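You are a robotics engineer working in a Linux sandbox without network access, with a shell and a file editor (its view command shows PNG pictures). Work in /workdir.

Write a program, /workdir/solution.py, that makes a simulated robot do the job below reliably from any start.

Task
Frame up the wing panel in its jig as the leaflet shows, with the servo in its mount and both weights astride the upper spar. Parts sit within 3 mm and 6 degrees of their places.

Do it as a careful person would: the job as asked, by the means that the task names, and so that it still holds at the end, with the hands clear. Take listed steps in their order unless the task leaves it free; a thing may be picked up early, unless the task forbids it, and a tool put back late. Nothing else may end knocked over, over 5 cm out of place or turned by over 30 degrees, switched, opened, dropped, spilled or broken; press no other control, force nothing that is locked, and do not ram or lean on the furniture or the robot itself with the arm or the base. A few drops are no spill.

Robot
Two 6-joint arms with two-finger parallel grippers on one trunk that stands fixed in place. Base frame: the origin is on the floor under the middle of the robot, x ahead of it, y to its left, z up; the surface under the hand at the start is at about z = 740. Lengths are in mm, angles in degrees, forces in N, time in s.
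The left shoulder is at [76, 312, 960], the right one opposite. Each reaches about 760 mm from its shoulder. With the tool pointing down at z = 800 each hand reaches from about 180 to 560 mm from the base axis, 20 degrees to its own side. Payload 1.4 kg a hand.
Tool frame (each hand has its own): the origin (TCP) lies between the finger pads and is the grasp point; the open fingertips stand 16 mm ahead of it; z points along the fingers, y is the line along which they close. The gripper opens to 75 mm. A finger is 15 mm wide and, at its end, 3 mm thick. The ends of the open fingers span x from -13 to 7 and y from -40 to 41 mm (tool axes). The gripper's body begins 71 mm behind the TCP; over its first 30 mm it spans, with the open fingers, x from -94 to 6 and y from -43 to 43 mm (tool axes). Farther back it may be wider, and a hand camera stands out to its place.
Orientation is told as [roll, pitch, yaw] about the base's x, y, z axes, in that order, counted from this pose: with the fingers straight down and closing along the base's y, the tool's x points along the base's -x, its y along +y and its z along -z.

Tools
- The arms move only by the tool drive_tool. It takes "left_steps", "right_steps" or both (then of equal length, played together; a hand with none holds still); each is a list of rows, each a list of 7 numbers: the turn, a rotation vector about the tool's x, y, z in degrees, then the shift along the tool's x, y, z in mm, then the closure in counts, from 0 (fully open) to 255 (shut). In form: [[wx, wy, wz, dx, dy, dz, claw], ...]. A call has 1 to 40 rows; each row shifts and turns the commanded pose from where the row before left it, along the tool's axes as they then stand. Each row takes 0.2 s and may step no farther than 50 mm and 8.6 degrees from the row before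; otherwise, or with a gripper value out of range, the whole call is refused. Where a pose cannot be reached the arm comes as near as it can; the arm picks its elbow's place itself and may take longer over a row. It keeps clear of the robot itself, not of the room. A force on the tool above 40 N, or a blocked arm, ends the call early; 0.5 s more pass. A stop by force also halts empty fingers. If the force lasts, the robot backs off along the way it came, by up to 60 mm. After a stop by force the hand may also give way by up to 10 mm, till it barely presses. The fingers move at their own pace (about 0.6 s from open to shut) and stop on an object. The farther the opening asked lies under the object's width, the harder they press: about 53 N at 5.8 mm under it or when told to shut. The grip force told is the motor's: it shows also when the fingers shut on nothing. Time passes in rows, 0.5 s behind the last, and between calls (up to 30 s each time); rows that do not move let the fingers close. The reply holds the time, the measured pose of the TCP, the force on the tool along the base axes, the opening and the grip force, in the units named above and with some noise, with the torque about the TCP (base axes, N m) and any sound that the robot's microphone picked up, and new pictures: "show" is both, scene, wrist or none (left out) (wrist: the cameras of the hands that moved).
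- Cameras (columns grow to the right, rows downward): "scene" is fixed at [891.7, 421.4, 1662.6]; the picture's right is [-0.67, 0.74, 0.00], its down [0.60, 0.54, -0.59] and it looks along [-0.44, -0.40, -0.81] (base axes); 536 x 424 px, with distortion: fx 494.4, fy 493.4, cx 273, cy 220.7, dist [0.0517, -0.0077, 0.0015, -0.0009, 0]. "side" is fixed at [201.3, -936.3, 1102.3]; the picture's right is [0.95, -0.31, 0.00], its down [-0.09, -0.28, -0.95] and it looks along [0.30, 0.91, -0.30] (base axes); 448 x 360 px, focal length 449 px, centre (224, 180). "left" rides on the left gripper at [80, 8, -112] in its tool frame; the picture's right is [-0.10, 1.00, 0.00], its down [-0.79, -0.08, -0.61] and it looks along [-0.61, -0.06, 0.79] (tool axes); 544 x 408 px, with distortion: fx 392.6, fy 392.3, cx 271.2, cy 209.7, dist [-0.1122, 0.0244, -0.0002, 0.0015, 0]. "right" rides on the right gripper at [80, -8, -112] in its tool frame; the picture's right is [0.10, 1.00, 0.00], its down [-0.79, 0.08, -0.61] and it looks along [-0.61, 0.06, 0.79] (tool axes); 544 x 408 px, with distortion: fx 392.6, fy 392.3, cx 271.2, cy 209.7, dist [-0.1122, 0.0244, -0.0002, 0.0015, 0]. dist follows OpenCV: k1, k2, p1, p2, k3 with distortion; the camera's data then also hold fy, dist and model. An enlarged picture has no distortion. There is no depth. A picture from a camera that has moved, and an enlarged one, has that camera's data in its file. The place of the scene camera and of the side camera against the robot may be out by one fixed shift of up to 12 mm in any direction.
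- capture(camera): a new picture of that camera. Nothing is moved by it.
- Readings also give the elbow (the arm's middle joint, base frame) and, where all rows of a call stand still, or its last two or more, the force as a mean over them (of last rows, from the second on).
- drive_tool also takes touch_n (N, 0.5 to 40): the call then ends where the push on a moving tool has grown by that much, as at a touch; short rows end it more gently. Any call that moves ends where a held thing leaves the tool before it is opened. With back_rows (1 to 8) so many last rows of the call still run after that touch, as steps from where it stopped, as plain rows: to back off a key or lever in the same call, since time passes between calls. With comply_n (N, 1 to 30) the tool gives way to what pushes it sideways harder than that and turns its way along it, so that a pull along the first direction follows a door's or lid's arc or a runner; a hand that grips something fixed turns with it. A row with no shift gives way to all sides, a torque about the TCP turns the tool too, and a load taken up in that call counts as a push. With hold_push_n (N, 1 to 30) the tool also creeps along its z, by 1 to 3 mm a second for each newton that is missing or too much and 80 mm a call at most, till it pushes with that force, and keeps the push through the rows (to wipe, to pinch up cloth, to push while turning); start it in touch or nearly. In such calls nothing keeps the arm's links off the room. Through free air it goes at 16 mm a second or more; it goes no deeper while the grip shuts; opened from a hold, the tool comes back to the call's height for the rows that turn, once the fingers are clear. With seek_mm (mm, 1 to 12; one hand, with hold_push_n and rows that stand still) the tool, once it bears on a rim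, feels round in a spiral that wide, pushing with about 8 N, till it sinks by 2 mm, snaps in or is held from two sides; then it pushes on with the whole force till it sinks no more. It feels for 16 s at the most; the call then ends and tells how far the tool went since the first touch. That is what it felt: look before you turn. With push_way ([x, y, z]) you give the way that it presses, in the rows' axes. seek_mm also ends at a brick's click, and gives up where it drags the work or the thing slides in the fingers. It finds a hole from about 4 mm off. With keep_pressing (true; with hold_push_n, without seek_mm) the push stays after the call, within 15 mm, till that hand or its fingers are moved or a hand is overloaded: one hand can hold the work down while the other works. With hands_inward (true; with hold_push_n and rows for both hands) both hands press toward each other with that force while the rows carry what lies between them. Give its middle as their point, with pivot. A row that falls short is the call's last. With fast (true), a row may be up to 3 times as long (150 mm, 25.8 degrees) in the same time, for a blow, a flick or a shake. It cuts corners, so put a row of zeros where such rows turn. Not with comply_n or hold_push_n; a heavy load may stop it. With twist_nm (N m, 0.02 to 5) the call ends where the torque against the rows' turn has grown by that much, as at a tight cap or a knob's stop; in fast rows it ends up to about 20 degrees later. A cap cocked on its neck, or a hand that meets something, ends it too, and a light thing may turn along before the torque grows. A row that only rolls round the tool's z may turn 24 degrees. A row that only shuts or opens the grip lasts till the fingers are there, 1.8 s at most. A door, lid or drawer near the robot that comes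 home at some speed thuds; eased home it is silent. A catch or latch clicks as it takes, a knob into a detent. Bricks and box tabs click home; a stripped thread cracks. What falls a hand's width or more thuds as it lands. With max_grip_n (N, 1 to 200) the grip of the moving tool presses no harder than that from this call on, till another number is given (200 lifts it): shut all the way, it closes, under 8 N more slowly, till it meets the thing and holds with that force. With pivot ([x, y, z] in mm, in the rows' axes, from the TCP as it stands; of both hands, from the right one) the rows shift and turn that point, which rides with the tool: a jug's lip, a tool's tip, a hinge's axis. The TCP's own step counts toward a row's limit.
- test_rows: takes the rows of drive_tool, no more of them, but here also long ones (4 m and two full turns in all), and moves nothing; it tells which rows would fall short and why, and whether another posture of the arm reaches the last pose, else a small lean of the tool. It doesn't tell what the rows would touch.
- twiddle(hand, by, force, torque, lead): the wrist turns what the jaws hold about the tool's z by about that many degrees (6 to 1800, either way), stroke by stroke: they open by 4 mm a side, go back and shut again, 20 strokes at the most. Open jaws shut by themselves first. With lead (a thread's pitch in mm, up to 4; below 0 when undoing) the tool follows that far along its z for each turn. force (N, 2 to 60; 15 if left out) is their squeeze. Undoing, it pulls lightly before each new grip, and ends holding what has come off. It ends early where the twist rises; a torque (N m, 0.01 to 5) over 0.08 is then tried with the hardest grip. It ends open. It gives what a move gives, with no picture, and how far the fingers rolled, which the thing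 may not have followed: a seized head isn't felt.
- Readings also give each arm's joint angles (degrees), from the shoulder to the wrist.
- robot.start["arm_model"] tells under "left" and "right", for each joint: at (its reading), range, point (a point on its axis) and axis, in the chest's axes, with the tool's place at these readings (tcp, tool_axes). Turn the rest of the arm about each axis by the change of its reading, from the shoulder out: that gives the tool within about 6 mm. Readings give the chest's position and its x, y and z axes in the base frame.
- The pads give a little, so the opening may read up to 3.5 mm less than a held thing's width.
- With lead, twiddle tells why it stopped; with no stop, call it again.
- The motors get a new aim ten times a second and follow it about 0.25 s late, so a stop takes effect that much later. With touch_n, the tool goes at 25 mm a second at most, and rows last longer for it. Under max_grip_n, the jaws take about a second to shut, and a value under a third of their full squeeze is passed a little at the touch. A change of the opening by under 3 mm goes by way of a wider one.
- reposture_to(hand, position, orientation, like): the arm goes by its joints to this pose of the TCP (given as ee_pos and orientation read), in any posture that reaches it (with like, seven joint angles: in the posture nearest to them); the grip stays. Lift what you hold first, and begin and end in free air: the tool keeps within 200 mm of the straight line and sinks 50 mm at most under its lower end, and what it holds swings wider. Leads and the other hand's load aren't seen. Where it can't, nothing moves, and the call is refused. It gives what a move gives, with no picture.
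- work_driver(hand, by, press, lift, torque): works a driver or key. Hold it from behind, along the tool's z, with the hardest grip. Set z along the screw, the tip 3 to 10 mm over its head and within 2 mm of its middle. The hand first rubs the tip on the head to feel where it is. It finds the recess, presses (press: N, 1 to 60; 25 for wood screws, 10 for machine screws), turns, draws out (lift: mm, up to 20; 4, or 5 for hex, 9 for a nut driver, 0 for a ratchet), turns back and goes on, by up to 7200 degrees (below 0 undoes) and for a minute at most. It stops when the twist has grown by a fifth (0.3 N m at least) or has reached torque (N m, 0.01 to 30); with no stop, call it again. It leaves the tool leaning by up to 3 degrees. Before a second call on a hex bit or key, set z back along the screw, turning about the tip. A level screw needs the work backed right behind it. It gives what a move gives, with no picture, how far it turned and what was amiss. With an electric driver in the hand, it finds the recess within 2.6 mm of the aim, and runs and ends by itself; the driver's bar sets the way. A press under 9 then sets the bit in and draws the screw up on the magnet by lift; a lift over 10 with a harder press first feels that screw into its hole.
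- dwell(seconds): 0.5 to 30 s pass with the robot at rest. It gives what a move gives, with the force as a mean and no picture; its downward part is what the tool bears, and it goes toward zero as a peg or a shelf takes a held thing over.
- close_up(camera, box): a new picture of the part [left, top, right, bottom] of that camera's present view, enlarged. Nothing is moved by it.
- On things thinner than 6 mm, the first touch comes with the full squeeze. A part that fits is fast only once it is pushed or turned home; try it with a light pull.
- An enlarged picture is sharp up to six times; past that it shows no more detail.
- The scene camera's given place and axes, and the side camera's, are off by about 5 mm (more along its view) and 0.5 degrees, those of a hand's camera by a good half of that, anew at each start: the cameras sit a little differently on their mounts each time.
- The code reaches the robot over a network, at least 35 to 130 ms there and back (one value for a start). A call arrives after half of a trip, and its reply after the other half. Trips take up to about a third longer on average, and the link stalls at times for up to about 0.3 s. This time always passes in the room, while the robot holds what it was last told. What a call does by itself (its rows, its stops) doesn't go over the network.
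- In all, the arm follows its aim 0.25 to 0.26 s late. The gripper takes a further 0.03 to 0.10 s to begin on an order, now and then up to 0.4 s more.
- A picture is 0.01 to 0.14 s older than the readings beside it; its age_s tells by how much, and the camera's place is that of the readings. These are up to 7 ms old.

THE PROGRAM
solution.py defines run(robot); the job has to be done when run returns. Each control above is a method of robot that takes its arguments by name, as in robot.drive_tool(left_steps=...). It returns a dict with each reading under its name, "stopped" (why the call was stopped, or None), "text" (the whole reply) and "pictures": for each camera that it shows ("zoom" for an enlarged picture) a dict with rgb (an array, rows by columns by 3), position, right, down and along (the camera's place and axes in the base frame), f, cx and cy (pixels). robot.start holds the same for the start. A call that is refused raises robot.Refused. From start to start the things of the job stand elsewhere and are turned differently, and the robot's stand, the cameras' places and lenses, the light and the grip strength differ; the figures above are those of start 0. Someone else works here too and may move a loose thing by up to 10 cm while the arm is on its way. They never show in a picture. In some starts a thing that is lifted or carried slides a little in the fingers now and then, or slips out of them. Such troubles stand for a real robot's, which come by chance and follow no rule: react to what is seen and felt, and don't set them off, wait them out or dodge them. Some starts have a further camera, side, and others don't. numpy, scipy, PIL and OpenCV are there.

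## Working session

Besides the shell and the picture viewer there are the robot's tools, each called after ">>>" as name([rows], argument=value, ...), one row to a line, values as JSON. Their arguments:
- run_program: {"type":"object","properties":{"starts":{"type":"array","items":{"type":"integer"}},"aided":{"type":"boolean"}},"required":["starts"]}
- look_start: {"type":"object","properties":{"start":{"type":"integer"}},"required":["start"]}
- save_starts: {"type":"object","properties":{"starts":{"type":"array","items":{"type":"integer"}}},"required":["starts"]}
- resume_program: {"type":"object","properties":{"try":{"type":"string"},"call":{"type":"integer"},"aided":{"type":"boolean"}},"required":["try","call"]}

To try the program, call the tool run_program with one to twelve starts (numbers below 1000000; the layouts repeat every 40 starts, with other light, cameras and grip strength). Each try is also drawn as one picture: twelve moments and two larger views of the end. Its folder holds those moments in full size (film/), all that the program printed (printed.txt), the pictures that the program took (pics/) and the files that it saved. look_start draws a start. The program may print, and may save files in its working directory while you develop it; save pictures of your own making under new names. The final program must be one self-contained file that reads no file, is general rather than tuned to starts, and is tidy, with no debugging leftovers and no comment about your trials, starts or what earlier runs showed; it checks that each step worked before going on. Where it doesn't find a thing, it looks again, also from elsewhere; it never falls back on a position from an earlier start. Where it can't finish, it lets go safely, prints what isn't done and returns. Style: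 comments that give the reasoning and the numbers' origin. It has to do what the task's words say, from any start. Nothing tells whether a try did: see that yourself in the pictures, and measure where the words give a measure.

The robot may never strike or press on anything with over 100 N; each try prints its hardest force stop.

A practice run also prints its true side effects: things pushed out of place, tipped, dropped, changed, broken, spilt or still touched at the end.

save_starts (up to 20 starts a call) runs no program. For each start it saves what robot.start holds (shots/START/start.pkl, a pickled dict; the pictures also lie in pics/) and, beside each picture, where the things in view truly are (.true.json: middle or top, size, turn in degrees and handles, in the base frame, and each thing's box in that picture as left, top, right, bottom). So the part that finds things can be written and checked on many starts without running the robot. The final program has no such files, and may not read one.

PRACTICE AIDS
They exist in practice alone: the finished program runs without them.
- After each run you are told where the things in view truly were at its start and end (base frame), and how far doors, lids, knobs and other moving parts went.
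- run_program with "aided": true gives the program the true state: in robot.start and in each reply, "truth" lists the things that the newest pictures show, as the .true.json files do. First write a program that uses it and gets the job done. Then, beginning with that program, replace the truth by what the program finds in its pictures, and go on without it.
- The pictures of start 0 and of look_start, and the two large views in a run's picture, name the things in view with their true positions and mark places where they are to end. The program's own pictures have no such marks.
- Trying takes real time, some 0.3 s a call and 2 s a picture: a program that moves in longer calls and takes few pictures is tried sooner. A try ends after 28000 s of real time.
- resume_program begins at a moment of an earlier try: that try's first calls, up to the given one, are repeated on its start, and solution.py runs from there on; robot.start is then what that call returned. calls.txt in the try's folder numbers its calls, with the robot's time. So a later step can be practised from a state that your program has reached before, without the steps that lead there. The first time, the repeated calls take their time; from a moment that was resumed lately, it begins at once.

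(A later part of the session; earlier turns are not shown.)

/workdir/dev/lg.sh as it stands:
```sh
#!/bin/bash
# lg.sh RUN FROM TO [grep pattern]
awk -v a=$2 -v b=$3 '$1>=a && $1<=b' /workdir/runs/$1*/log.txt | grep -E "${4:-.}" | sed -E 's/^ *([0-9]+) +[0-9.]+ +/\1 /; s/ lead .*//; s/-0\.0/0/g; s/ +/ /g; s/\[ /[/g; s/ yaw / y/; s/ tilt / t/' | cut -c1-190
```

```bash
cd /workdir; dev/lg.sh 020 20 440 'STEP|PLAN|seat ->|PRINT|locate|load|SEAT|LET_GO' | head -90
```

```text
20 STEP 0 lower spar pics 9
20 PLAN spruce spar right tip [0. 19. 3.] from (-59.4 -221.9 16.0|0.6 -15.0 -0.3) to (-25.0 -24.6 18.1|0.0 -15.0 90.0) cost 2.1 final True open 24.0 16.0
22 locate spruce spar True 0.99 157 (-34.8 -221.7 -1.8|0.0 -1.0 89.9) TRUE [-35. -222. 2.] y0.0 t0 off [-0.2 -0.2 -0.2]
25 locate spruce spar True 1.00 141 (-34.9 -221.6 -1.6|0.0 -1.7 89.9) TRUE [-35. -222. 2.] y0.0 t0 off [-0.1 -0.3 -0.4]
30 load True 1.00 65 at (-23.7 -0.1 32.9|-0.1 -0.3 -179.7) slid (0.2 0.0 0.3|0.0 -0.8 0.3) TRUE [-24. -1. 35.] y91.0 t1 off [-0.3 -0.9 -1.9]
33 load True 1.00 63 at (-24.3 -0.1 6.3|-0.1 -0.3 -179.9) slid (0.2 0 0.0|0 -0.9 0.3) TRUE [-24. -1. 9.] y90.0 t1 off [0.3 -0.9 -1.3]
34 SEAT
35 seat -> True
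36 load True 1.00 63 at (-24.8 1.0 1.2|-0.3 -0.8 180.0) slid (0.3 0 -0.2|0 -0.9 0.3) TRUE [-25. 0. 4.] y90.0 t1 off [-0.2 -1. -1.2]
36 LET_GO
40 locate spruce spar True 0.97 241 (-25.4 0.3 0.8|-0.3 0.4 -179.6) TRUE [-25. 1. 4.] y90.0 t0 off [0.5 0.8 -0.8]
40 STEP 1 brown rib in slot 1 pics 15
40 PLAN brown rib left tip [-30. 0. 21.] from (-0.6 257.0 22.1|0.0 -15.0 0.0) to (-35.6 152.0 36.1|0.0 -15.0 0.0) cost 8.2 final True open 20.0 9.0
43 locate brown rib True 0.65 64 (34.9 256.4 -14.2|-0.9 -0.1 -0.2) TRUE [35. 257. 0.] y-90.0 t0 off [0.1 0.4 0.4]
46 locate brown rib True 0.73 64 (36.0 255.3 -15.1|-2.8 -0.5 -0.3) TRUE [35. 257. 0.] y-90.0 t0 off [-0.9 1. 1.3]
51 load True 0.79 37 at (-0.4 152.3 30.3|-0.2 0.2 0.2) slid (0.2 -0.7 0.4|-0.4 0.0 0.2) TRUE [-2. 153. 46.] y-90.0 t1 off [-1.7 0.7 1.9]
53 load True 0.93 43 at (-0.9 152.6 11.0|0.6 0.2 -0.4) slid (0.1 -0.9 0.5|-0.2 0.0 -0.1) TRUE [-2. 153. 26.] y-90.0 t1 off [-1.1 0.5 1.2]
59 load True 0.81 44 at (-0.7 152.8 10.0|1.0 -0.1 0.6) slid (0.2 -0.3 0.4|0.2 0.0 0.4) TRUE [-2. 153. 26.] y-90.0 t1 off [-1.3 0.4 2.2]
65 load True 0.79 41 at (-1.8 151.6 11.6|-0.2 0.4 -0.1) slid (0.2 -0.4 0.4|0 0.0 0.4) TRUE [-3. 152. 27.] y-90.0 t1 off [-1.3 0.4 1.6]
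71 load True 0.76 31 at (-1.4 154.5 11.1|1.1 0.4 0.2) slid (0.1 0.1 0.5|1.0 0.0 0.5) TRUE [-3. 154. 27.] y-90.0 t1 off [-1.7 -0.3 2.1]
77 load True 0.88 44 at (-0.2 152.3 10.0|-0.3 0.1 -0.2) slid (0.1 -0.3 0.4|0.2 0.0 0.4) TRUE [-1. 152. 26.] y-90.0 t1 off [-0.8 -0.4 2.2]
81 SEAT
82 seat -> True
83 load True 0.64 32 at (2.0 151.8 0.2|0 -0.1 0.2) slid (0.2 -0.2 0.3|0.7 0.0 0.4) TRUE [1. 152. 16.] y-90.0 t1 off [-1. 0.2 2. ]
86 load True 0.98 45 at (1.0 152.7 11.3|-0.8 -0.3 -0.2) slid (0.1 -0.9 0.5|-0.4 0.0 0.0) TRUE [0. 154. 27.] y-90.0 t1 off [-0.9 1.1 1.9]
90 load True 0.86 44 at (-0.4 152.6 9.5|0.9 0.1 0.2) slid (0.2 -0.3 0.4|0.3 0.0 0.3) TRUE [-2. 153. 25.] y-90.0 t1 off [-1.6 0.6 1.7]
95 SEAT
98 seat -> False
101 load True 0.86 43 at (1.4 150.3 10.3|-0.5 -0.1 0) slid (0.2 -0.5 0.3|-0.2 0.0 0.5) TRUE [0. 151. 26.] y-90.0 t1 off [-1.3 0.6 1.9]
107 load True 0.86 43 at (-1.2 152.3 8.5|-0.3 0.5 -0.9) slid (0.1 -1.5 0.5|-0.6 0.0 -0.4) TRUE [-2. 154. 24.] y-90.0 t1 off [-0.9 1.7 1.7]
113 load True 0.85 46 at (0.1 151.2 10.0|0.4 -0.2 0.6) slid (0.2 -0.5 0.4|0 0.0 0.3) TRUE [-1. 151. 26.] y-90.0 t0 off [-1.1 -0.1 2.2]
119 load True 0.84 41 at (-0.2 149.4 12.3|-0.4 0.4 -0.6) slid (0.2 -0.7 0.4|-0.3 0.0 0.1) TRUE [-1. 150. 28.] y-91.0 t1 off [-0.9 0.5 1.9]
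125 load True 0.81 43 at (1.6 151.0 10.1|-0.1 -0.1 0.0) slid (0.2 -0.5 0.4|0 0.0 0.2) TRUE [0. 151. 26.] y-90.0 t0 off [-1.6 0. 2.1]
128 SEAT
131 seat -> False
134 load True 0.88 43 at (0.5 151.5 10.8|0 -0.2 0.1) slid (0.2 -0.2 0.4|0.0 0.0 0.6) TRUE [-1. 152. 27.] y-90.0 t0 off [-1.5 0.5 2.4]
139 SEAT
142 seat -> False
145 load True 0.90 44 at (-0.8 152.5 9.2|0.3 0.2 0.0) slid (0.2 -0.2 0.3|0.2 0 0.6) TRUE [-2. 153. 25.] y-90.0 t1 off [-1.2 0.6 2. ]
150 SEAT
153 seat -> False
154 SEAT
157 seat -> False
157 LET_GO
161 locate brown rib True 0.84 65 (1.6 151.5 3.6|10.4 2.8 1.0) TRUE [1. 149. 19.] y-90.0 t11 off [-1.3 -0.1 1.9]
161 PLAN brown rib left tip [-30. 0. 23.] from (-32.0 144.1 42.7|10.6 -12.0 -1.7) to (-35.6 152.0 38.1|0.0 -15.0 0.0) cost 9.0 final True open 20.0 9.0
163 locate brown rib True 0.76 62 (1.6 151.6 3.6|10.1 2.8 0.8) TRUE [1. 149. 19.] y-90.0 t11 off [-1.3 -0.2 1.8]
166 locate brown rib True 0.83 71 (1.7 151.6 3.8|10.3 2.8 0.9) TRUE [1. 149. 19.] y-90.0 t11 off [-1.4 -0.2 1.7]
171 load True 0.77 41 at (1.0 148.3 34.1|-0.1 -0.1 -0.2) slid (1.5 -0.4 1.2|0.1 0.1 0.3) TRUE [0. 149. 50.] y-90.0 t1 off [-1. 0.7 2.1]
173 load True 0.80 41 at (0.1 149.7 32.2|-0.2 0 -0.3) slid (1.4 -0.5 1.2|-0.1 0.1 0.2) TRUE [-1. 150. 48.] y-90.0 t1 off [-1.1 0.2 2. ]
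176 load True 0.69 34 at (-0.5 152.3 33.5|0.1 0.2 -0.2) slid (1.4 -0.7 1.3|-0.3 0.1 0.1) TRUE [-2. 153. 49.] y-90.0 t1 off [-1.5 0.7 1.7]
178 load True 0.88 42 at (-0.4 153.3 11.5|0.2 0.2 0.2) slid (1.3 -0.7 1.4|-0.2 0.1 0.1) TRUE [-2. 154. 27.] y-90.0 t1 off [-1.7 0.8 1.7]
184 load True 0.90 43 at (0.4 153.2 10.2|0.3 0.1 0.2) slid (1.3 -0.6 1.4|0 0.1 0.2) TRUE [-1. 153. 26.] y-90.0 t1 off [-1.4 -0.1 2. ]
190 load True 0.90 45 at (-0.2 150.8 9.3|-0.2 0.4 -0.2) slid (1.4 -0.5 1.3|0.2 0.1 0.2) TRUE [-1. 151. 25.] y-90.0 t1 off [-0.9 0.2 1.9]
194 load True 0.90 45 at (-0.7 152.6 11.4|0.1 0.5 0.2) slid (1.3 -0.3 1.3|0.0 0.1 0.3) TRUE [-2. 153. 27.] y-90.0 t1 off [-1.4 0.4 1.8]
199 SEAT
202 seat -> False
205 load True 0.92 46 at (0.1 152.5 11.9|-0.3 -0.1 -0.1) slid (1.3 -0.7 1.1|-0.2 0.0 0.1) TRUE [-1. 153. 28.] y-90.0 t1 off [-1. 0.4 2.3]
208 SEAT
211 seat -> False
214 load True 0.88 44 at (-1.7 152.3 7.8|0.9 0.4 0.1) slid (1.4 -0.3 1.0|0.6 0.0 0.4) TRUE [-3. 152. 24.] y-90.0 t0 off [-1.4 -0.1 2.4]
216 load True 0.96 47 at (-0.8 150.0 10.2|-0.3 0.0 -0.5) slid (1.4 -0.6 1.0|0 0.0 0.2) TRUE [-2. 150. 27.] y-90.0 t1 off [-1.2 -0.1 3. ]
220 load True 0.89 47 at (-0.2 152.3 12.7|0.1 -0.2 0.1) slid (1.3 -0.4 1.1|0.1 0.0 0.3) TRUE [-1. 152. 29.] y-90.0 t1 off [-0.8 -0.3 2.5]
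220 SEAT
223 seat -> False
226 load True 0.70 35 at (-0.8 152.5 10.4|-0.6 0.0 -1.0) slid (1.3 -1.8 1.1|-0.6 0.0 -0.7) TRUE [-2. 154. 27.] y-90.0 t0 off [-1.2 1.4 2.8]
232 load True 0.82 42 at (-1.3 153.3 12.4|0.2 0.5 0.7) slid (1.3 -0.9 1.2|-0.4 0.0 -0.1) TRUE [-2. 154. 29.] y-89.0 t0 off [-0.8 0.8 2.8]
235 load True 0.87 47 at (-0.2 152.7 9.3|0.6 0.1 0.4) slid (1.3 -0.3 1.1|0.3 0.1 0.3) TRUE [-1. 153. 26.] y-90.0 t0 off [-0.8 0.4 2.9]
240 load True 0.90 46 at (-0.8 152.0 10.3|0.4 0.0 0.1) slid (1.4 -0.1 1.1|0.3 0.0 0.5) TRUE [-2. 152. 27.] y-90.0 t0 off [-1.3 0.1 2.9]
245 SEAT
248 seat -> False
251 load True 0.93 50 at (-0.3 151.6 12.7|-0.4 -0.1 -0.1) slid (1.2 -0.4 1.4|0.1 0.2 0.4) TRUE [-2. 152. 27.] y-90.0 t2 off [-1.6 0.3 0.5]
256 SEAT
259 seat -> False
260 SEAT
263 seat -> False
263 LET_GO
267 locate brown rib True 0.76 79 (0.9 151.9 3.8|7.6 3.0 0.5) TRUE [1. 150. 19.] y-90.0 t8 off [-0.7 -0.1 1.6]
267 PLAN brown rib left tip [-30. 0. 23.] from (-32.6 146.6 43.3|7.8 -11.9 -1.5) to (-35.6 152.0 38.1|0.0 -15.0 0.0) cost 9.0 final True open 20.0 9.0
269 locate brown rib True 0.73 72 (1.0 152.0 3.7|7.3 3.0 0.4) TRUE [1. 150. 19.] y-90.0 t8 off [-0.7 -0.2 1.6]
272 locate brown rib True 0.75 76 (1.1 152.0 3.8|7.4 2.9 0.5) TRUE [1. 150. 19.] y-90.0 t8 off [-0.8 -0.2 1.6]
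277 load True 0.76 45 at (-2.7 151.6 31.2|0.8 0.2 0.1) slid (0.1 0 0.2|0.8 0 0.3) TRUE [-4. 151. 46.] y-90.0 t1 off [-1.3 -0.3 1. ]
279 load True 0.72 44 at (-1.6 154.0 30.7|0.1 0.4 0.2) slid (0.1 -0.1 0.3|0.8 0.0 0.3) TRUE [-2. 154. 46.] y-90.0 t1 off [-0.5 0. 1.5]
281 load True 0.74 45 at (1.6 152.9 35.3|0.2 -0.3 0.0) slid (0.1 0.2 0.2|0.9 0 0.5) TRUE [1. 153. 50.] y-90.0 t1 off [-0.5 0.1 0.9]
285 load True 0.90 52 at (-0.4 151.7 9.3|0.6 0.2 -0.2) slid (0.1 0.1 0.2|1.2 0.0 0.4) TRUE [-1. 152. 24.] y-90.0 t1 off [-0.6 0.4 0.9]
289 SEAT
292 seat -> False
295 load True 0.90 55 at (0.9 150.8 11.0|-1.2 0 -0.2) slid (0.2 -0.4 0.2|0.2 0 0.3) TRUE [0. 151. 26.] y-90.0 t2 off [-0.9 -0.1 1.2]
301 load True 0.86 51 at (-0.3 152.5 10.5|0.3 -0.2 0) slid (0.1 -0.5 0.2|0.1 0 0.2) TRUE [-1. 153. 26.] y-90.0 t1 off [-0.6 0.5 1.7]
306 SEAT
```

```bash
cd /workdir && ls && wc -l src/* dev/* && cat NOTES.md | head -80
```

```text
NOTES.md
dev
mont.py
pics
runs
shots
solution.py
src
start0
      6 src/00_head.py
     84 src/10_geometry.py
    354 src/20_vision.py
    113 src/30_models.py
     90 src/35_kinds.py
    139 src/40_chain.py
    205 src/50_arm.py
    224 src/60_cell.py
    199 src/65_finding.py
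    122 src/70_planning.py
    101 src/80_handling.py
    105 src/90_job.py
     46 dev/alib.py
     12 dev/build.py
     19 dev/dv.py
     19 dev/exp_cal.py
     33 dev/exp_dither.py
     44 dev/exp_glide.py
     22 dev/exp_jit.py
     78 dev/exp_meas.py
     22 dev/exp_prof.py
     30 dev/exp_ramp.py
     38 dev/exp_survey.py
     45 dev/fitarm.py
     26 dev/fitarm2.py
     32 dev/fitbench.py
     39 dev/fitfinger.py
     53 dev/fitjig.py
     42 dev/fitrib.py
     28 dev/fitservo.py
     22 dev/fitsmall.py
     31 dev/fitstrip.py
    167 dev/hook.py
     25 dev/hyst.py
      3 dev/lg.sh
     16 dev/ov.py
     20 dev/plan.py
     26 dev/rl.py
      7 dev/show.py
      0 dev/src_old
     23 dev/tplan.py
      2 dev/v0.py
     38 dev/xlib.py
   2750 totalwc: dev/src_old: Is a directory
```

```bash
cd /workdir && cat src/00_head* src/10_geometry* src/20_vision*
```

```text
"""Frames up a model wing panel in its jig, in the order of the leaflet."""
import cv2
import numpy as np
from scipy.spatial.transform import Rotation


# ======================================================================================
# Poses.  A pose is a 4x4 matrix in mm; a twist is (turn vector in rad, shift in mm).
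# ======================================================================================

DEG = np.pi / 180
UP = np.array([0., 0., 1.])
TOOL_DOWN = np.diag([-1., 1., -1.])      # the tool's axes at orientation [0, 0, 0]


def pose(R=None, p=(0, 0, 0)):
    T = np.eye(4)
    if R is not None:
        T[:3, :3] = R
    T[:3, 3] = p
    return T


def at(x=0., y=0., z=0., roll=0., pitch=0., yaw=0.):
    return pose(Rotation.from_euler('xyz', [roll, pitch, yaw], degrees=True).as_matrix(), (x, y, z))


def inv(T):
    return pose(T[:3, :3].T, -T[:3, :3].T @ T[:3, 3])


def apply(T, points):
    return np.asarray(points, float) @ T[:3, :3].T + T[:3, 3]


def turn(vector):
    return cv2.Rodrigues(np.asarray(vector, float))[0]


def turn_vector(R):
    return Rotation.from_matrix(R).as_rotvec()


def from_twist(t):
    return pose(turn(t[:3]), t[3:])


def to_twist(T):
    return np.r_[turn_vector(T[:3, :3]), T[:3, 3]]


def cross_matrix(v):
    return np.array([[0, -v[2], v[1]], [v[2], 0, -v[0]], [-v[1], v[0], 0]])


def adjoint(T):
    """Carries a twist from the frame T into the frame that T is given in."""
    A = np.zeros((6, 6))
    A[:3, :3] = A[3:, 3:] = T[:3, :3]
    A[3:, :3] = cross_matrix(T[:3, 3]) @ T[:3, :3]
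    return A


def spread(degrees, mm):
    """Covariance of a twist from its standard deviations (one number, or one per axis)."""
    return np.diag(np.r_[np.ones(3) * degrees * DEG, np.ones(3) * mm] ** 2)


def carried(T, cov):
    A = adjoint(T)
    return A @ cov @ A.T


def shifted(T, by):
    return pose(T[:3, :3], T[:3, 3] + by)


def heading(T):
    return np.degrees(np.arctan2(T[1, 0], T[0, 0]))


def tilt(T):
    return np.degrees(np.arccos(np.clip(T[2, 2], -1, 1)))


def gap(A, B):
    """Distance (mm) and angle (degrees) between two poses."""
    t = to_twist(inv(A) @ B)
    return np.linalg.norm(t[3:]), np.degrees(np.linalg.norm(t[:3]))

# ======================================================================================
# Seeing.  Every thing is a polyhedron.  It is drawn at its expected pose, the picture is
# searched across each drawn edge for a step of the expected colours, and the pose is
# moved until drawn and found edges agree.
# ======================================================================================

# Per paint: warmth = log(red / blue) and log brightness of a face turned upward.  Only
# their differences across an edge are used, so exposure and colour cast drop out.
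PAINTS = dict(unknown=(0., 0.), plate=(-.15, -.45), mat=(-.05, -.1), blue=(-.9, -.45), spruce=(.6, .2),
              balsa=(.4, .35), brown=(.85, -.4), orange=(1.4, -.2), red=(1.2, -.45), brass=(1.2, .1),
              black=(0., -1.3), white=(0., .35), robot=(0., -1.4))
PAINT = {name: i for i, name in enumerate(PAINTS)}
PAINT_LOOK = np.array(list(PAINTS.values()))


class Solid:
    """Corners, faces (corner lists, anticlockwise from outside) and a paint for each face."""

    def __init__(self, corners, faces, paints):
        self.corners, self.faces, self.paints = np.array(corners, float), faces, np.array(paints)
        normals, edges, waiting = [], [], {}
        for i, face in enumerate(faces):
            p = self.corners[face]
            n = np.cross(p - p[0], np.roll(p, -1, 0) - p[0]).sum(0)
            normals.append(n / max(np.linalg.norm(n), 1e-9))
            for a, b in zip(face, face[1:] + face[:1]):
                if (b, a) in waiting:
                    edges.append((a, b, i, waiting.pop((b, a))))
                else:
                    waiting[a, b] = i
        self.normals, self.edges = np.array(normals), np.array(edges)
        self.anchors = self.corners[[face[0] for face in faces]]
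        longest = max(map(len, faces))
        self.padded = np.array([face + face[:1] * (longest - len(face)) for face in faces])

    def edge_points(self, spacing):
        return np.vstack([np.linspace(a, b, int(np.linalg.norm(b - a) / spacing) + 2)
                          for a, b in self.corners[self.edges[:, :2]]])


def prism(outline, axis, low, high, paint):
    """An outline in the two other axes (in x, y, z order), drawn out along the given axis."""
    outline = np.array(outline, float)
    x, y = outline.T
    if (x @ np.roll(y, -1) > y @ np.roll(x, -1)) == (axis == 1):
        outline = outline[::-1]
    n = len(outline)
    corners = np.vstack([np.insert(outline, axis, end, 1) for end in (low, high)])
    faces = [list(range(n))[::-1], list(range(n, 2 * n))]
    faces += [[i, (i + 1) % n, (i + 1) % n + n, i + n] for i in range(n)]
    return Solid(corners, faces, [PAINT[paint]] * len(faces))


def loft(rings, paint):
    """A solid through a row of outlines that have the same number of corners."""
    n, corners = len(rings[0]), np.vstack(rings)
    faces = [list(range(n))[::-1], list(range(len(corners) - n, len(corners)))]
    faces += [[k + i, k + (i + 1) % n, k + (i + 1) % n + n, k + i + n]
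              for k in range(0, len(corners) - n, n) for i in range(n)]
    solid = Solid(corners, faces, [PAINT[paint]] * len(faces))
    outward = solid.normals[0] @ (corners[0] - corners.mean(0)) > 0
    return solid if outward else Solid(corners, [face[::-1] for face in faces], solid.paints)


def box(x, y, z, paint):
    return prism([(x[0], y[0]), (x[1], y[0]), (x[1], y[1]), (x[0], y[1])], 2, *z, paint)


def union(solids):
    corners, faces, paints = [], [], []
    for s in solids:
        faces += [[i + len(corners) for i in face] for face in s.faces]
        corners += list(s.corners)
        paints += list(s.paints)
    return Solid(corners, faces, paints)


def moved(solid, T):
    return Solid(apply(T, solid.corners), solid.faces, solid.paints)


class View:
    """An enlarged picture (those have no distortion) with its camera's data."""

    def __init__(self, picture):
        self.rgb = picture['rgb'].astype(np.float32)
        self.f, self.centre = picture['f'], np.array([picture['cx'], picture['cy']])
        self.height, self.width = self.rgb.shape[:2]
        axes = np.array([picture['right'], picture['down'], picture['along']]).T
        self.told = pose(Rotation.from_matrix(axes).as_matrix(), picture['position'])
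        self.smooth = cv2.GaussianBlur(self.rgb, (0, 0), .7)

    def project(self, points):
        """Pixels of points in the camera's frame."""
        return points[..., :2] / np.maximum(points[..., 2:], 1e-3) * self.f + self.centre

    def rays(self, pixels):
        flat = (np.asarray(pixels, float) - self.centre) / self.f
        return np.concatenate([flat, np.ones_like(flat[..., :1])], -1)

    def hues(self):
        """log(red / green), log(blue / green) and brightness, with the grey surroundings made neutral."""
        rgb = self.smooth + 12
        hues = np.log(rgb[..., ::2] / rgb[..., 1:2])
        some, grey = hues[::4, ::4][rgb[::4, ::4, 1] > 70], np.zeros(2)
        for _ in range(4):
            weight = np.exp(-((some - grey) ** 2).sum(1) / .03)
            grey = weight @ some / (weight.sum() + 1e-9)
        return hues[..., 0] - grey[0], hues[..., 1] - grey[1], self.smooth.mean(2)

    def colours(self, pixels):
        pixels = pixels.astype(np.float32)
        return cv2.remap(self.smooth, pixels[..., 0], pixels[..., 1], cv2.INTER_CUBIC,
                         borderMode=cv2.BORDER_REPLICATE)


def warmth_and_light(rgb):
    rgb = np.maximum(rgb, 0) + 12          # the offset keeps the grain of dark pixels out
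    return np.stack([np.log(rgb[..., 0] / rgb[..., 2]), np.log(rgb.mean(-1))], -1)


def clip_near(p, near=15.):
    """The part of a polygon that lies in front of the camera."""
    kept = []
    for a, b in zip(p, np.roll(p, -1, 0)):
        if a[2] >= near:
            kept.append(a)
        if (a[2] >= near) != (b[2] >= near):
            kept.append(a + (b - a) * (near - a[2]) / (b[2] - a[2]))
    return np.array(kept)


class Drawing:
    """Depth-buffer drawing of (solid, pose in the camera's frame) pairs, over a backdrop if one is given."""

    def __init__(self, view, things, up, backdrop=None):
        shape, self.view, self.up = (view.height, view.width), view, up
        if backdrop is None:
            self.nearness, self.face = np.zeros(shape, np.float32), np.zeros(shape, np.int32)     # nearness: 1 / depth
            looks, paints = [np.zeros((1, 2))], [[PAINT['unknown']]]
        else:
            self.nearness, self.face = backdrop.nearness.copy(), backdrop.face.copy()
            looks, paints = [backdrop.looks], [backdrop.paints]
        columns = ((np.arange(view.width) - view.centre[0]) / view.f).astype(np.float32)
        rows = ((np.arange(view.height) - view.centre[1]) / view.f).astype(np.float32)[:, None]
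        first = len(looks[0])
        for solid, T in things:
            corners, normals = apply(T, solid.corners), solid.normals @ T[:3, :3].T
            offsets = (apply(T, solid.anchors) * normals).sum(1)
            pixels = view.project(corners)
            spans = pixels[solid.padded]
            in_view = (spans.max(1) > 0).all(1) & (spans.min(1) < shape[::-1]).all(1)
            for i in np.flatnonzero((offsets < -1e-3) & in_view):
                face = solid.faces[i]
                outline = pixels[face]
                if corners[face, 2].min() < 15:
                    cut = clip_near(corners[face])
                    if len(cut) < 3:
                        continue
                    outline = view.project(cut)
                x0, y0 = np.maximum(outline.min(0), 0).astype(int)
                x1, y1 = np.minimum(outline.max(0) + 2, shape[::-1]).astype(int)
                if x1 <= x0 or y1 <= y0:
                    continue
                inside = np.zeros((y1 - y0, x1 - x0), np.uint8)
                cv2.fillPoly(inside, [np.round((outline - (x0, y0)) * 8).astype(np.int32)], 1, shift=3)
                a, b, c = normals[i] / offsets[i]
                nearness = np.minimum(a * columns[x0:x1] + (b * rows[y0:y1] + c),
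                                      1 / max(corners[face, 2].min(), 15))
                front = (inside > 0) & (nearness > self.nearness[y0:y1, x0:x1])
                self.nearness[y0:y1, x0:x1][front] = nearness[front]
                self.face[y0:y1, x0:x1][front] = first + i
            look = PAINT_LOOK[solid.paints].copy()
            look[:, 1] -= .55 * (1 - np.maximum(normals @ up, 0))     # upright faces get less light
            looks.append(look)
            paints.append(solid.paints)
            first += len(look)
        self.looks, self.paints = np.concatenate(looks), np.concatenate(paints)
        self.paint = self.paints[self.face]


class Edges:
    """Points on a solid's visible edges, each with the colour steps found across it."""

    CANDIDATES = 3

    def __init__(self, view, drawing, solid, T, reach, spacing=5, margin=5):
        self.view, self.T = view, T
        self.sample(view, drawing, solid, T, spacing, margin)
        if len(self.points):
            self.search(view, int(np.ceil(reach)))

    def sample(self, view, drawing, solid, T, spacing, margin):
        corners, normals = apply(T, solid.corners), solid.normals @ T[:3, :3].T
        facing = (apply(T, solid.anchors) * normals).sum(1) < 0
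        e = solid.edges[facing[solid.edges[:, 2]] | facing[solid.edges[:, 3]]]
        a, b = corners[e[:, 0]], corners[e[:, 1]]
        depth = np.maximum((a[:, 2] + b[:, 2]) / 2, 60)
        length = np.minimum(np.linalg.norm(b - a, axis=1) * view.f / depth,
                            np.linalg.norm(view.project(b) - view.project(a), axis=1))
        count = np.where(length > 4, np.maximum(length // spacing, 1), 0).astype(int)
        which = np.repeat(np.arange(len(e)), count)
        share = (np.arange(len(which)) - np.repeat(np.cumsum(count) - count, count) + 1) / (count[which] + 1)
        points = a[which] + (b - a)[which] * share[:, None]
        pixels = view.project(points)
        along = view.project(points + (b - a)[which] * 1e-3) - pixels
        along /= np.maximum(np.linalg.norm(along, axis=1, keepdims=True), 1e-12)
        across = along[:, ::-1] * (-1, 1)
        keep = (points[:, 2] > 20) & (pixels > 5).all(1) & (pixels < (view.width - 6, view.height - 6)).all(1)
        keep = np.flatnonzero(keep)
        sides = [tuple(np.round(pixels[keep] + across[keep] * s).astype(int).T[::-1]) for s in (-1.8, 0, 1.8)]
        in_front = 1 / np.maximum(drawing.nearness[sides[1]], 1e-9) > points[keep, 2] * (1 - 4 / view.f) - .5
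        size = 2 * margin + 1
        by_robot = cv2.dilate((drawing.paint == PAINT['robot']).astype(np.uint8), np.ones((size, size)))
        step = drawing.looks[drawing.face[sides[2]]] - drawing.looks[drawing.face[sides[0]]]
        step /= (.25, .6)                  # how much each of the two varies within one paint
        good = in_front & (np.linalg.norm(step, axis=1) > .75) & (by_robot[sides[1]] == 0)
        keep = keep[good]
        self.step, self.edge, self.share = step[good], e[which[keep]], share[keep]
        self.points, self.pixels, self.across = points[keep], pixels[keep], across[keep]

    def search(self, view, reach):
        offsets = np.arange(-reach - 3, reach + 4)
        line = self.pixels[:, None] + self.across[:, None] * offsets[:, None]
        sideways = self.across[:, None, ::-1] * (-1, 1)
        rgb = sum(view.colours(line + sideways * s) for s in (-1.2, 0, 1.2)) / 3
        look = warmth_and_light(rgb) / (.25, .6)
        found = look[:, 5:-1] - look[:, 1:-5]
        match = (found * self.step[:, None]).sum(2) / (self.step ** 2).sum(1)[:, None]
        slope = rgb[:, 3:-1] - rgb[:, 1:-3]
        strength = np.hypot(1.5 * (slope[..., 0] - slope[..., 2]), .7 * slope.mean(2))
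        before, here, after = strength[:, :-2], strength[:, 1:-1], strength[:, 2:]
        inside = ((line[:, 3:-3] > 2) & (line[:, 3:-3] < (view.width - 3, view.height - 3))).all(2)
        score = ((here >= before) & (here > after) & inside) * np.clip((match - .15) / .4, 0, 1)
        score = score * np.clip(here / 14, 0, 1)
        peak = offsets[3:-3] + .5 * (before - after) / np.minimum(before - 2 * here + after, -1e-6)
        best = np.argsort(-score + 1e-3 * abs(offsets[3:-3]), 1)[:, :self.CANDIDATES]
        self.score = np.take_along_axis(score, best, 1)
        self.offset = np.where(self.score > 0, np.take_along_axis(peak, best, 1), 1e3)

    def jacobian(self):
        """Pixels across each edge for a twist of the solid in its own frame."""
        p, n = self.points, self.across
        g = np.c_[n, -(n * p[:, :2]).sum(1) / p[:, 2]] * (self.view.f / p[:, 2:])
        return np.c_[np.cross(p, g), g] @ adjoint(self.T)

    def weigh(self, moves, blur):
        """For expected moves across the edges: each point's weight, found offset and likelihood."""
        near = self.score * np.exp(-.5 * np.minimum(((self.offset - moves[..., None]) / blur) ** 2, 60))
        total = near.sum(-1)
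        offset = (near * self.offset).sum(-1) / np.maximum(total, 1e-12)
        return total / (total + .15), offset, np.log1p(near.max(-1) / .15)


class Sighting:
    """A fitted pose, the covariance of its twist, and the share and count of edge points found."""

    def __init__(self, T, cov, share=0., count=0, information=None):
        self.T, self.cov, self.share, self.count = T, cov, share, count
        self.information = np.zeros((6, 6)) if information is None else information

    def good(self, share=.5, count=25):
        return self.share >= share and self.count >= count

    def merit(self):
        """Edge points found less those missed."""
        return self.count * (2 - 1 / max(self.share, .05))


def track(backdrop, solid, T, cov):
    """Fits the pose (in the camera's frame) of a solid expected at T with twist covariance cov.

    The backdrop is the drawing of all else that is in view.
    """
    view, expected, stiffness, reach = backdrop.view, T, np.linalg.inv(cov), None
    result = Sighting(T, cov)
    for stage in range(3):
        drawing = Drawing(view, [(solid, T)], backdrop.up, backdrop)
        if reach is None:
            edges = Edges(view, drawing, solid, T, 0)
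            if len(edges.points) < 8:
                return result
            J = edges.jacobian()
            reach = np.clip(2.8 * np.sqrt(np.percentile(((J @ cov) * J).sum(1), 90)), 4, 45)
        edges = Edges(view, drawing, solid, T, reach)
        if len(edges.points) < 8:
            return result
        J, prior = edges.jacobian(), to_twist(inv(T) @ expected)
        # Errors along one edge go together, so all the points count as 60 independent ones at most.
        worth = min(.5, 60 / len(J))
        twists = np.zeros((1, 6))
        if reach > 5:                      # a wide search has false minima: start from many poses
            draws = np.random.default_rng(0).normal(size=(int(4 * reach), 6))
            twists = np.vstack([twists, draws @ np.linalg.cholesky(cov).T * (1.2 if stage == 0 else .1)])
        pairs = (J[:, :, None] * J[:, None]).reshape(-1, 36)
        for blur in np.geomspace(np.clip(reach / 4, 1.5, 7), .7, 9):
            weight, offset, fit = edges.weigh(twists @ J.T, blur)
            weight = weight * worth / (.6 * blur) ** 2
            information = (weight @ pairs).reshape(-1, 6, 6)
            twists = np.linalg.solve(information + stiffness,
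                                     ((weight * offset) @ J + stiffness @ prior)[..., None])[..., 0]
            if len(twists) > 8:
                merit = fit.sum(1) * worth - .5 * (((twists - prior) @ stiffness) * (twists - prior)).sum(1)
                twists = twists[np.argsort(-merit)[:max(8, int(.6 * len(twists)))]]
        weight, offset, fit = edges.weigh(twists @ J.T, 1.)
        merit = fit.sum(1) * worth - .5 * (((twists - prior) @ stiffness) * (twists - prior)).sum(1)
        best = np.argmax(merit)
        T, move = T @ from_twist(twists[best]), abs(J @ twists[best]).max()
        information = (weight[best] * worth / .45 ** 2 @ pairs).reshape(6, 6)
        found = weight[best] > .5
        result = Sighting(T, np.linalg.inv(information + stiffness), found.mean(), found.sum(), information)
        result.edges, result.found = edges, found
        if move < 1.5:
            break
        reach = np.clip(move / 3, 4, 8)
    return result


def blobs(mask, smallest):
    """The pixels (column, row) of each connected patch of a mask."""
    count, labels, stats, _ = cv2.connectedComponentsWithStats(mask.astype(np.uint8))
    return [np.argwhere(labels == i)[:, ::-1] for i in range(1, count) if stats[i, cv2.CC_STAT_AREA] >= smallest]


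def match_spots(view, spots, points, T, cov):
    """Poses, best first, that lay a solid's points over spots in the picture: a coarse but wide search."""
    stiffness, blur = np.linalg.inv(cov), 7 * view.f / apply(T, points.mean(0))[2]     # 7 mm in pixels

    def pair(P, blur):
        misses = spots[:, None] - view.project(apply(P, points))
        nearest = (misses ** 2).sum(2).argmin(1)
        misses = misses[np.arange(len(spots)), nearest]
        return nearest, misses, np.exp(-.5 * (misses ** 2).sum(1) / blur ** 2)

    draws = np.random.default_rng(0).normal(size=(1500, 6)) @ np.linalg.cholesky(cov).T
    starts = sorted((T @ from_twist(t) for t in draws), key=lambda P: -pair(P, 1.5 * blur)[2].sum())
    found = []
    for P in starts[:60]:
        for width in blur * np.geomspace(1.5, .5, 7):
            nearest, misses, weight = pair(P, width)
            p = apply(P, points[nearest])
            J = []
            for n in np.eye(2):
                g = np.c_[np.tile(n, (len(p), 1)), -(p[:, :2] @ n) / p[:, 2]] * (view.f / p[:, 2:])
                J.append(np.c_[np.cross(p, g), g] @ adjoint(P))
            J, weight, prior = np.vstack(J), np.tile(weight, 2) / width ** 2, to_twist(inv(P) @ T)
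            P = P @ from_twist(np.linalg.solve((J.T * weight) @ J + stiffness,
                                               (J.T * weight) @ misses.T.ravel() + stiffness @ prior))
        found.append((pair(P, blur / 2)[2].sum() - .1 * prior @ stiffness @ prior, P))
    distinct = []
    for _, P in sorted(found, key=lambda item: -item[0]):
        if all(gap(P, other)[0] > 15 for other in distinct):
            distinct.append(P)
    return distinct[:3]
```

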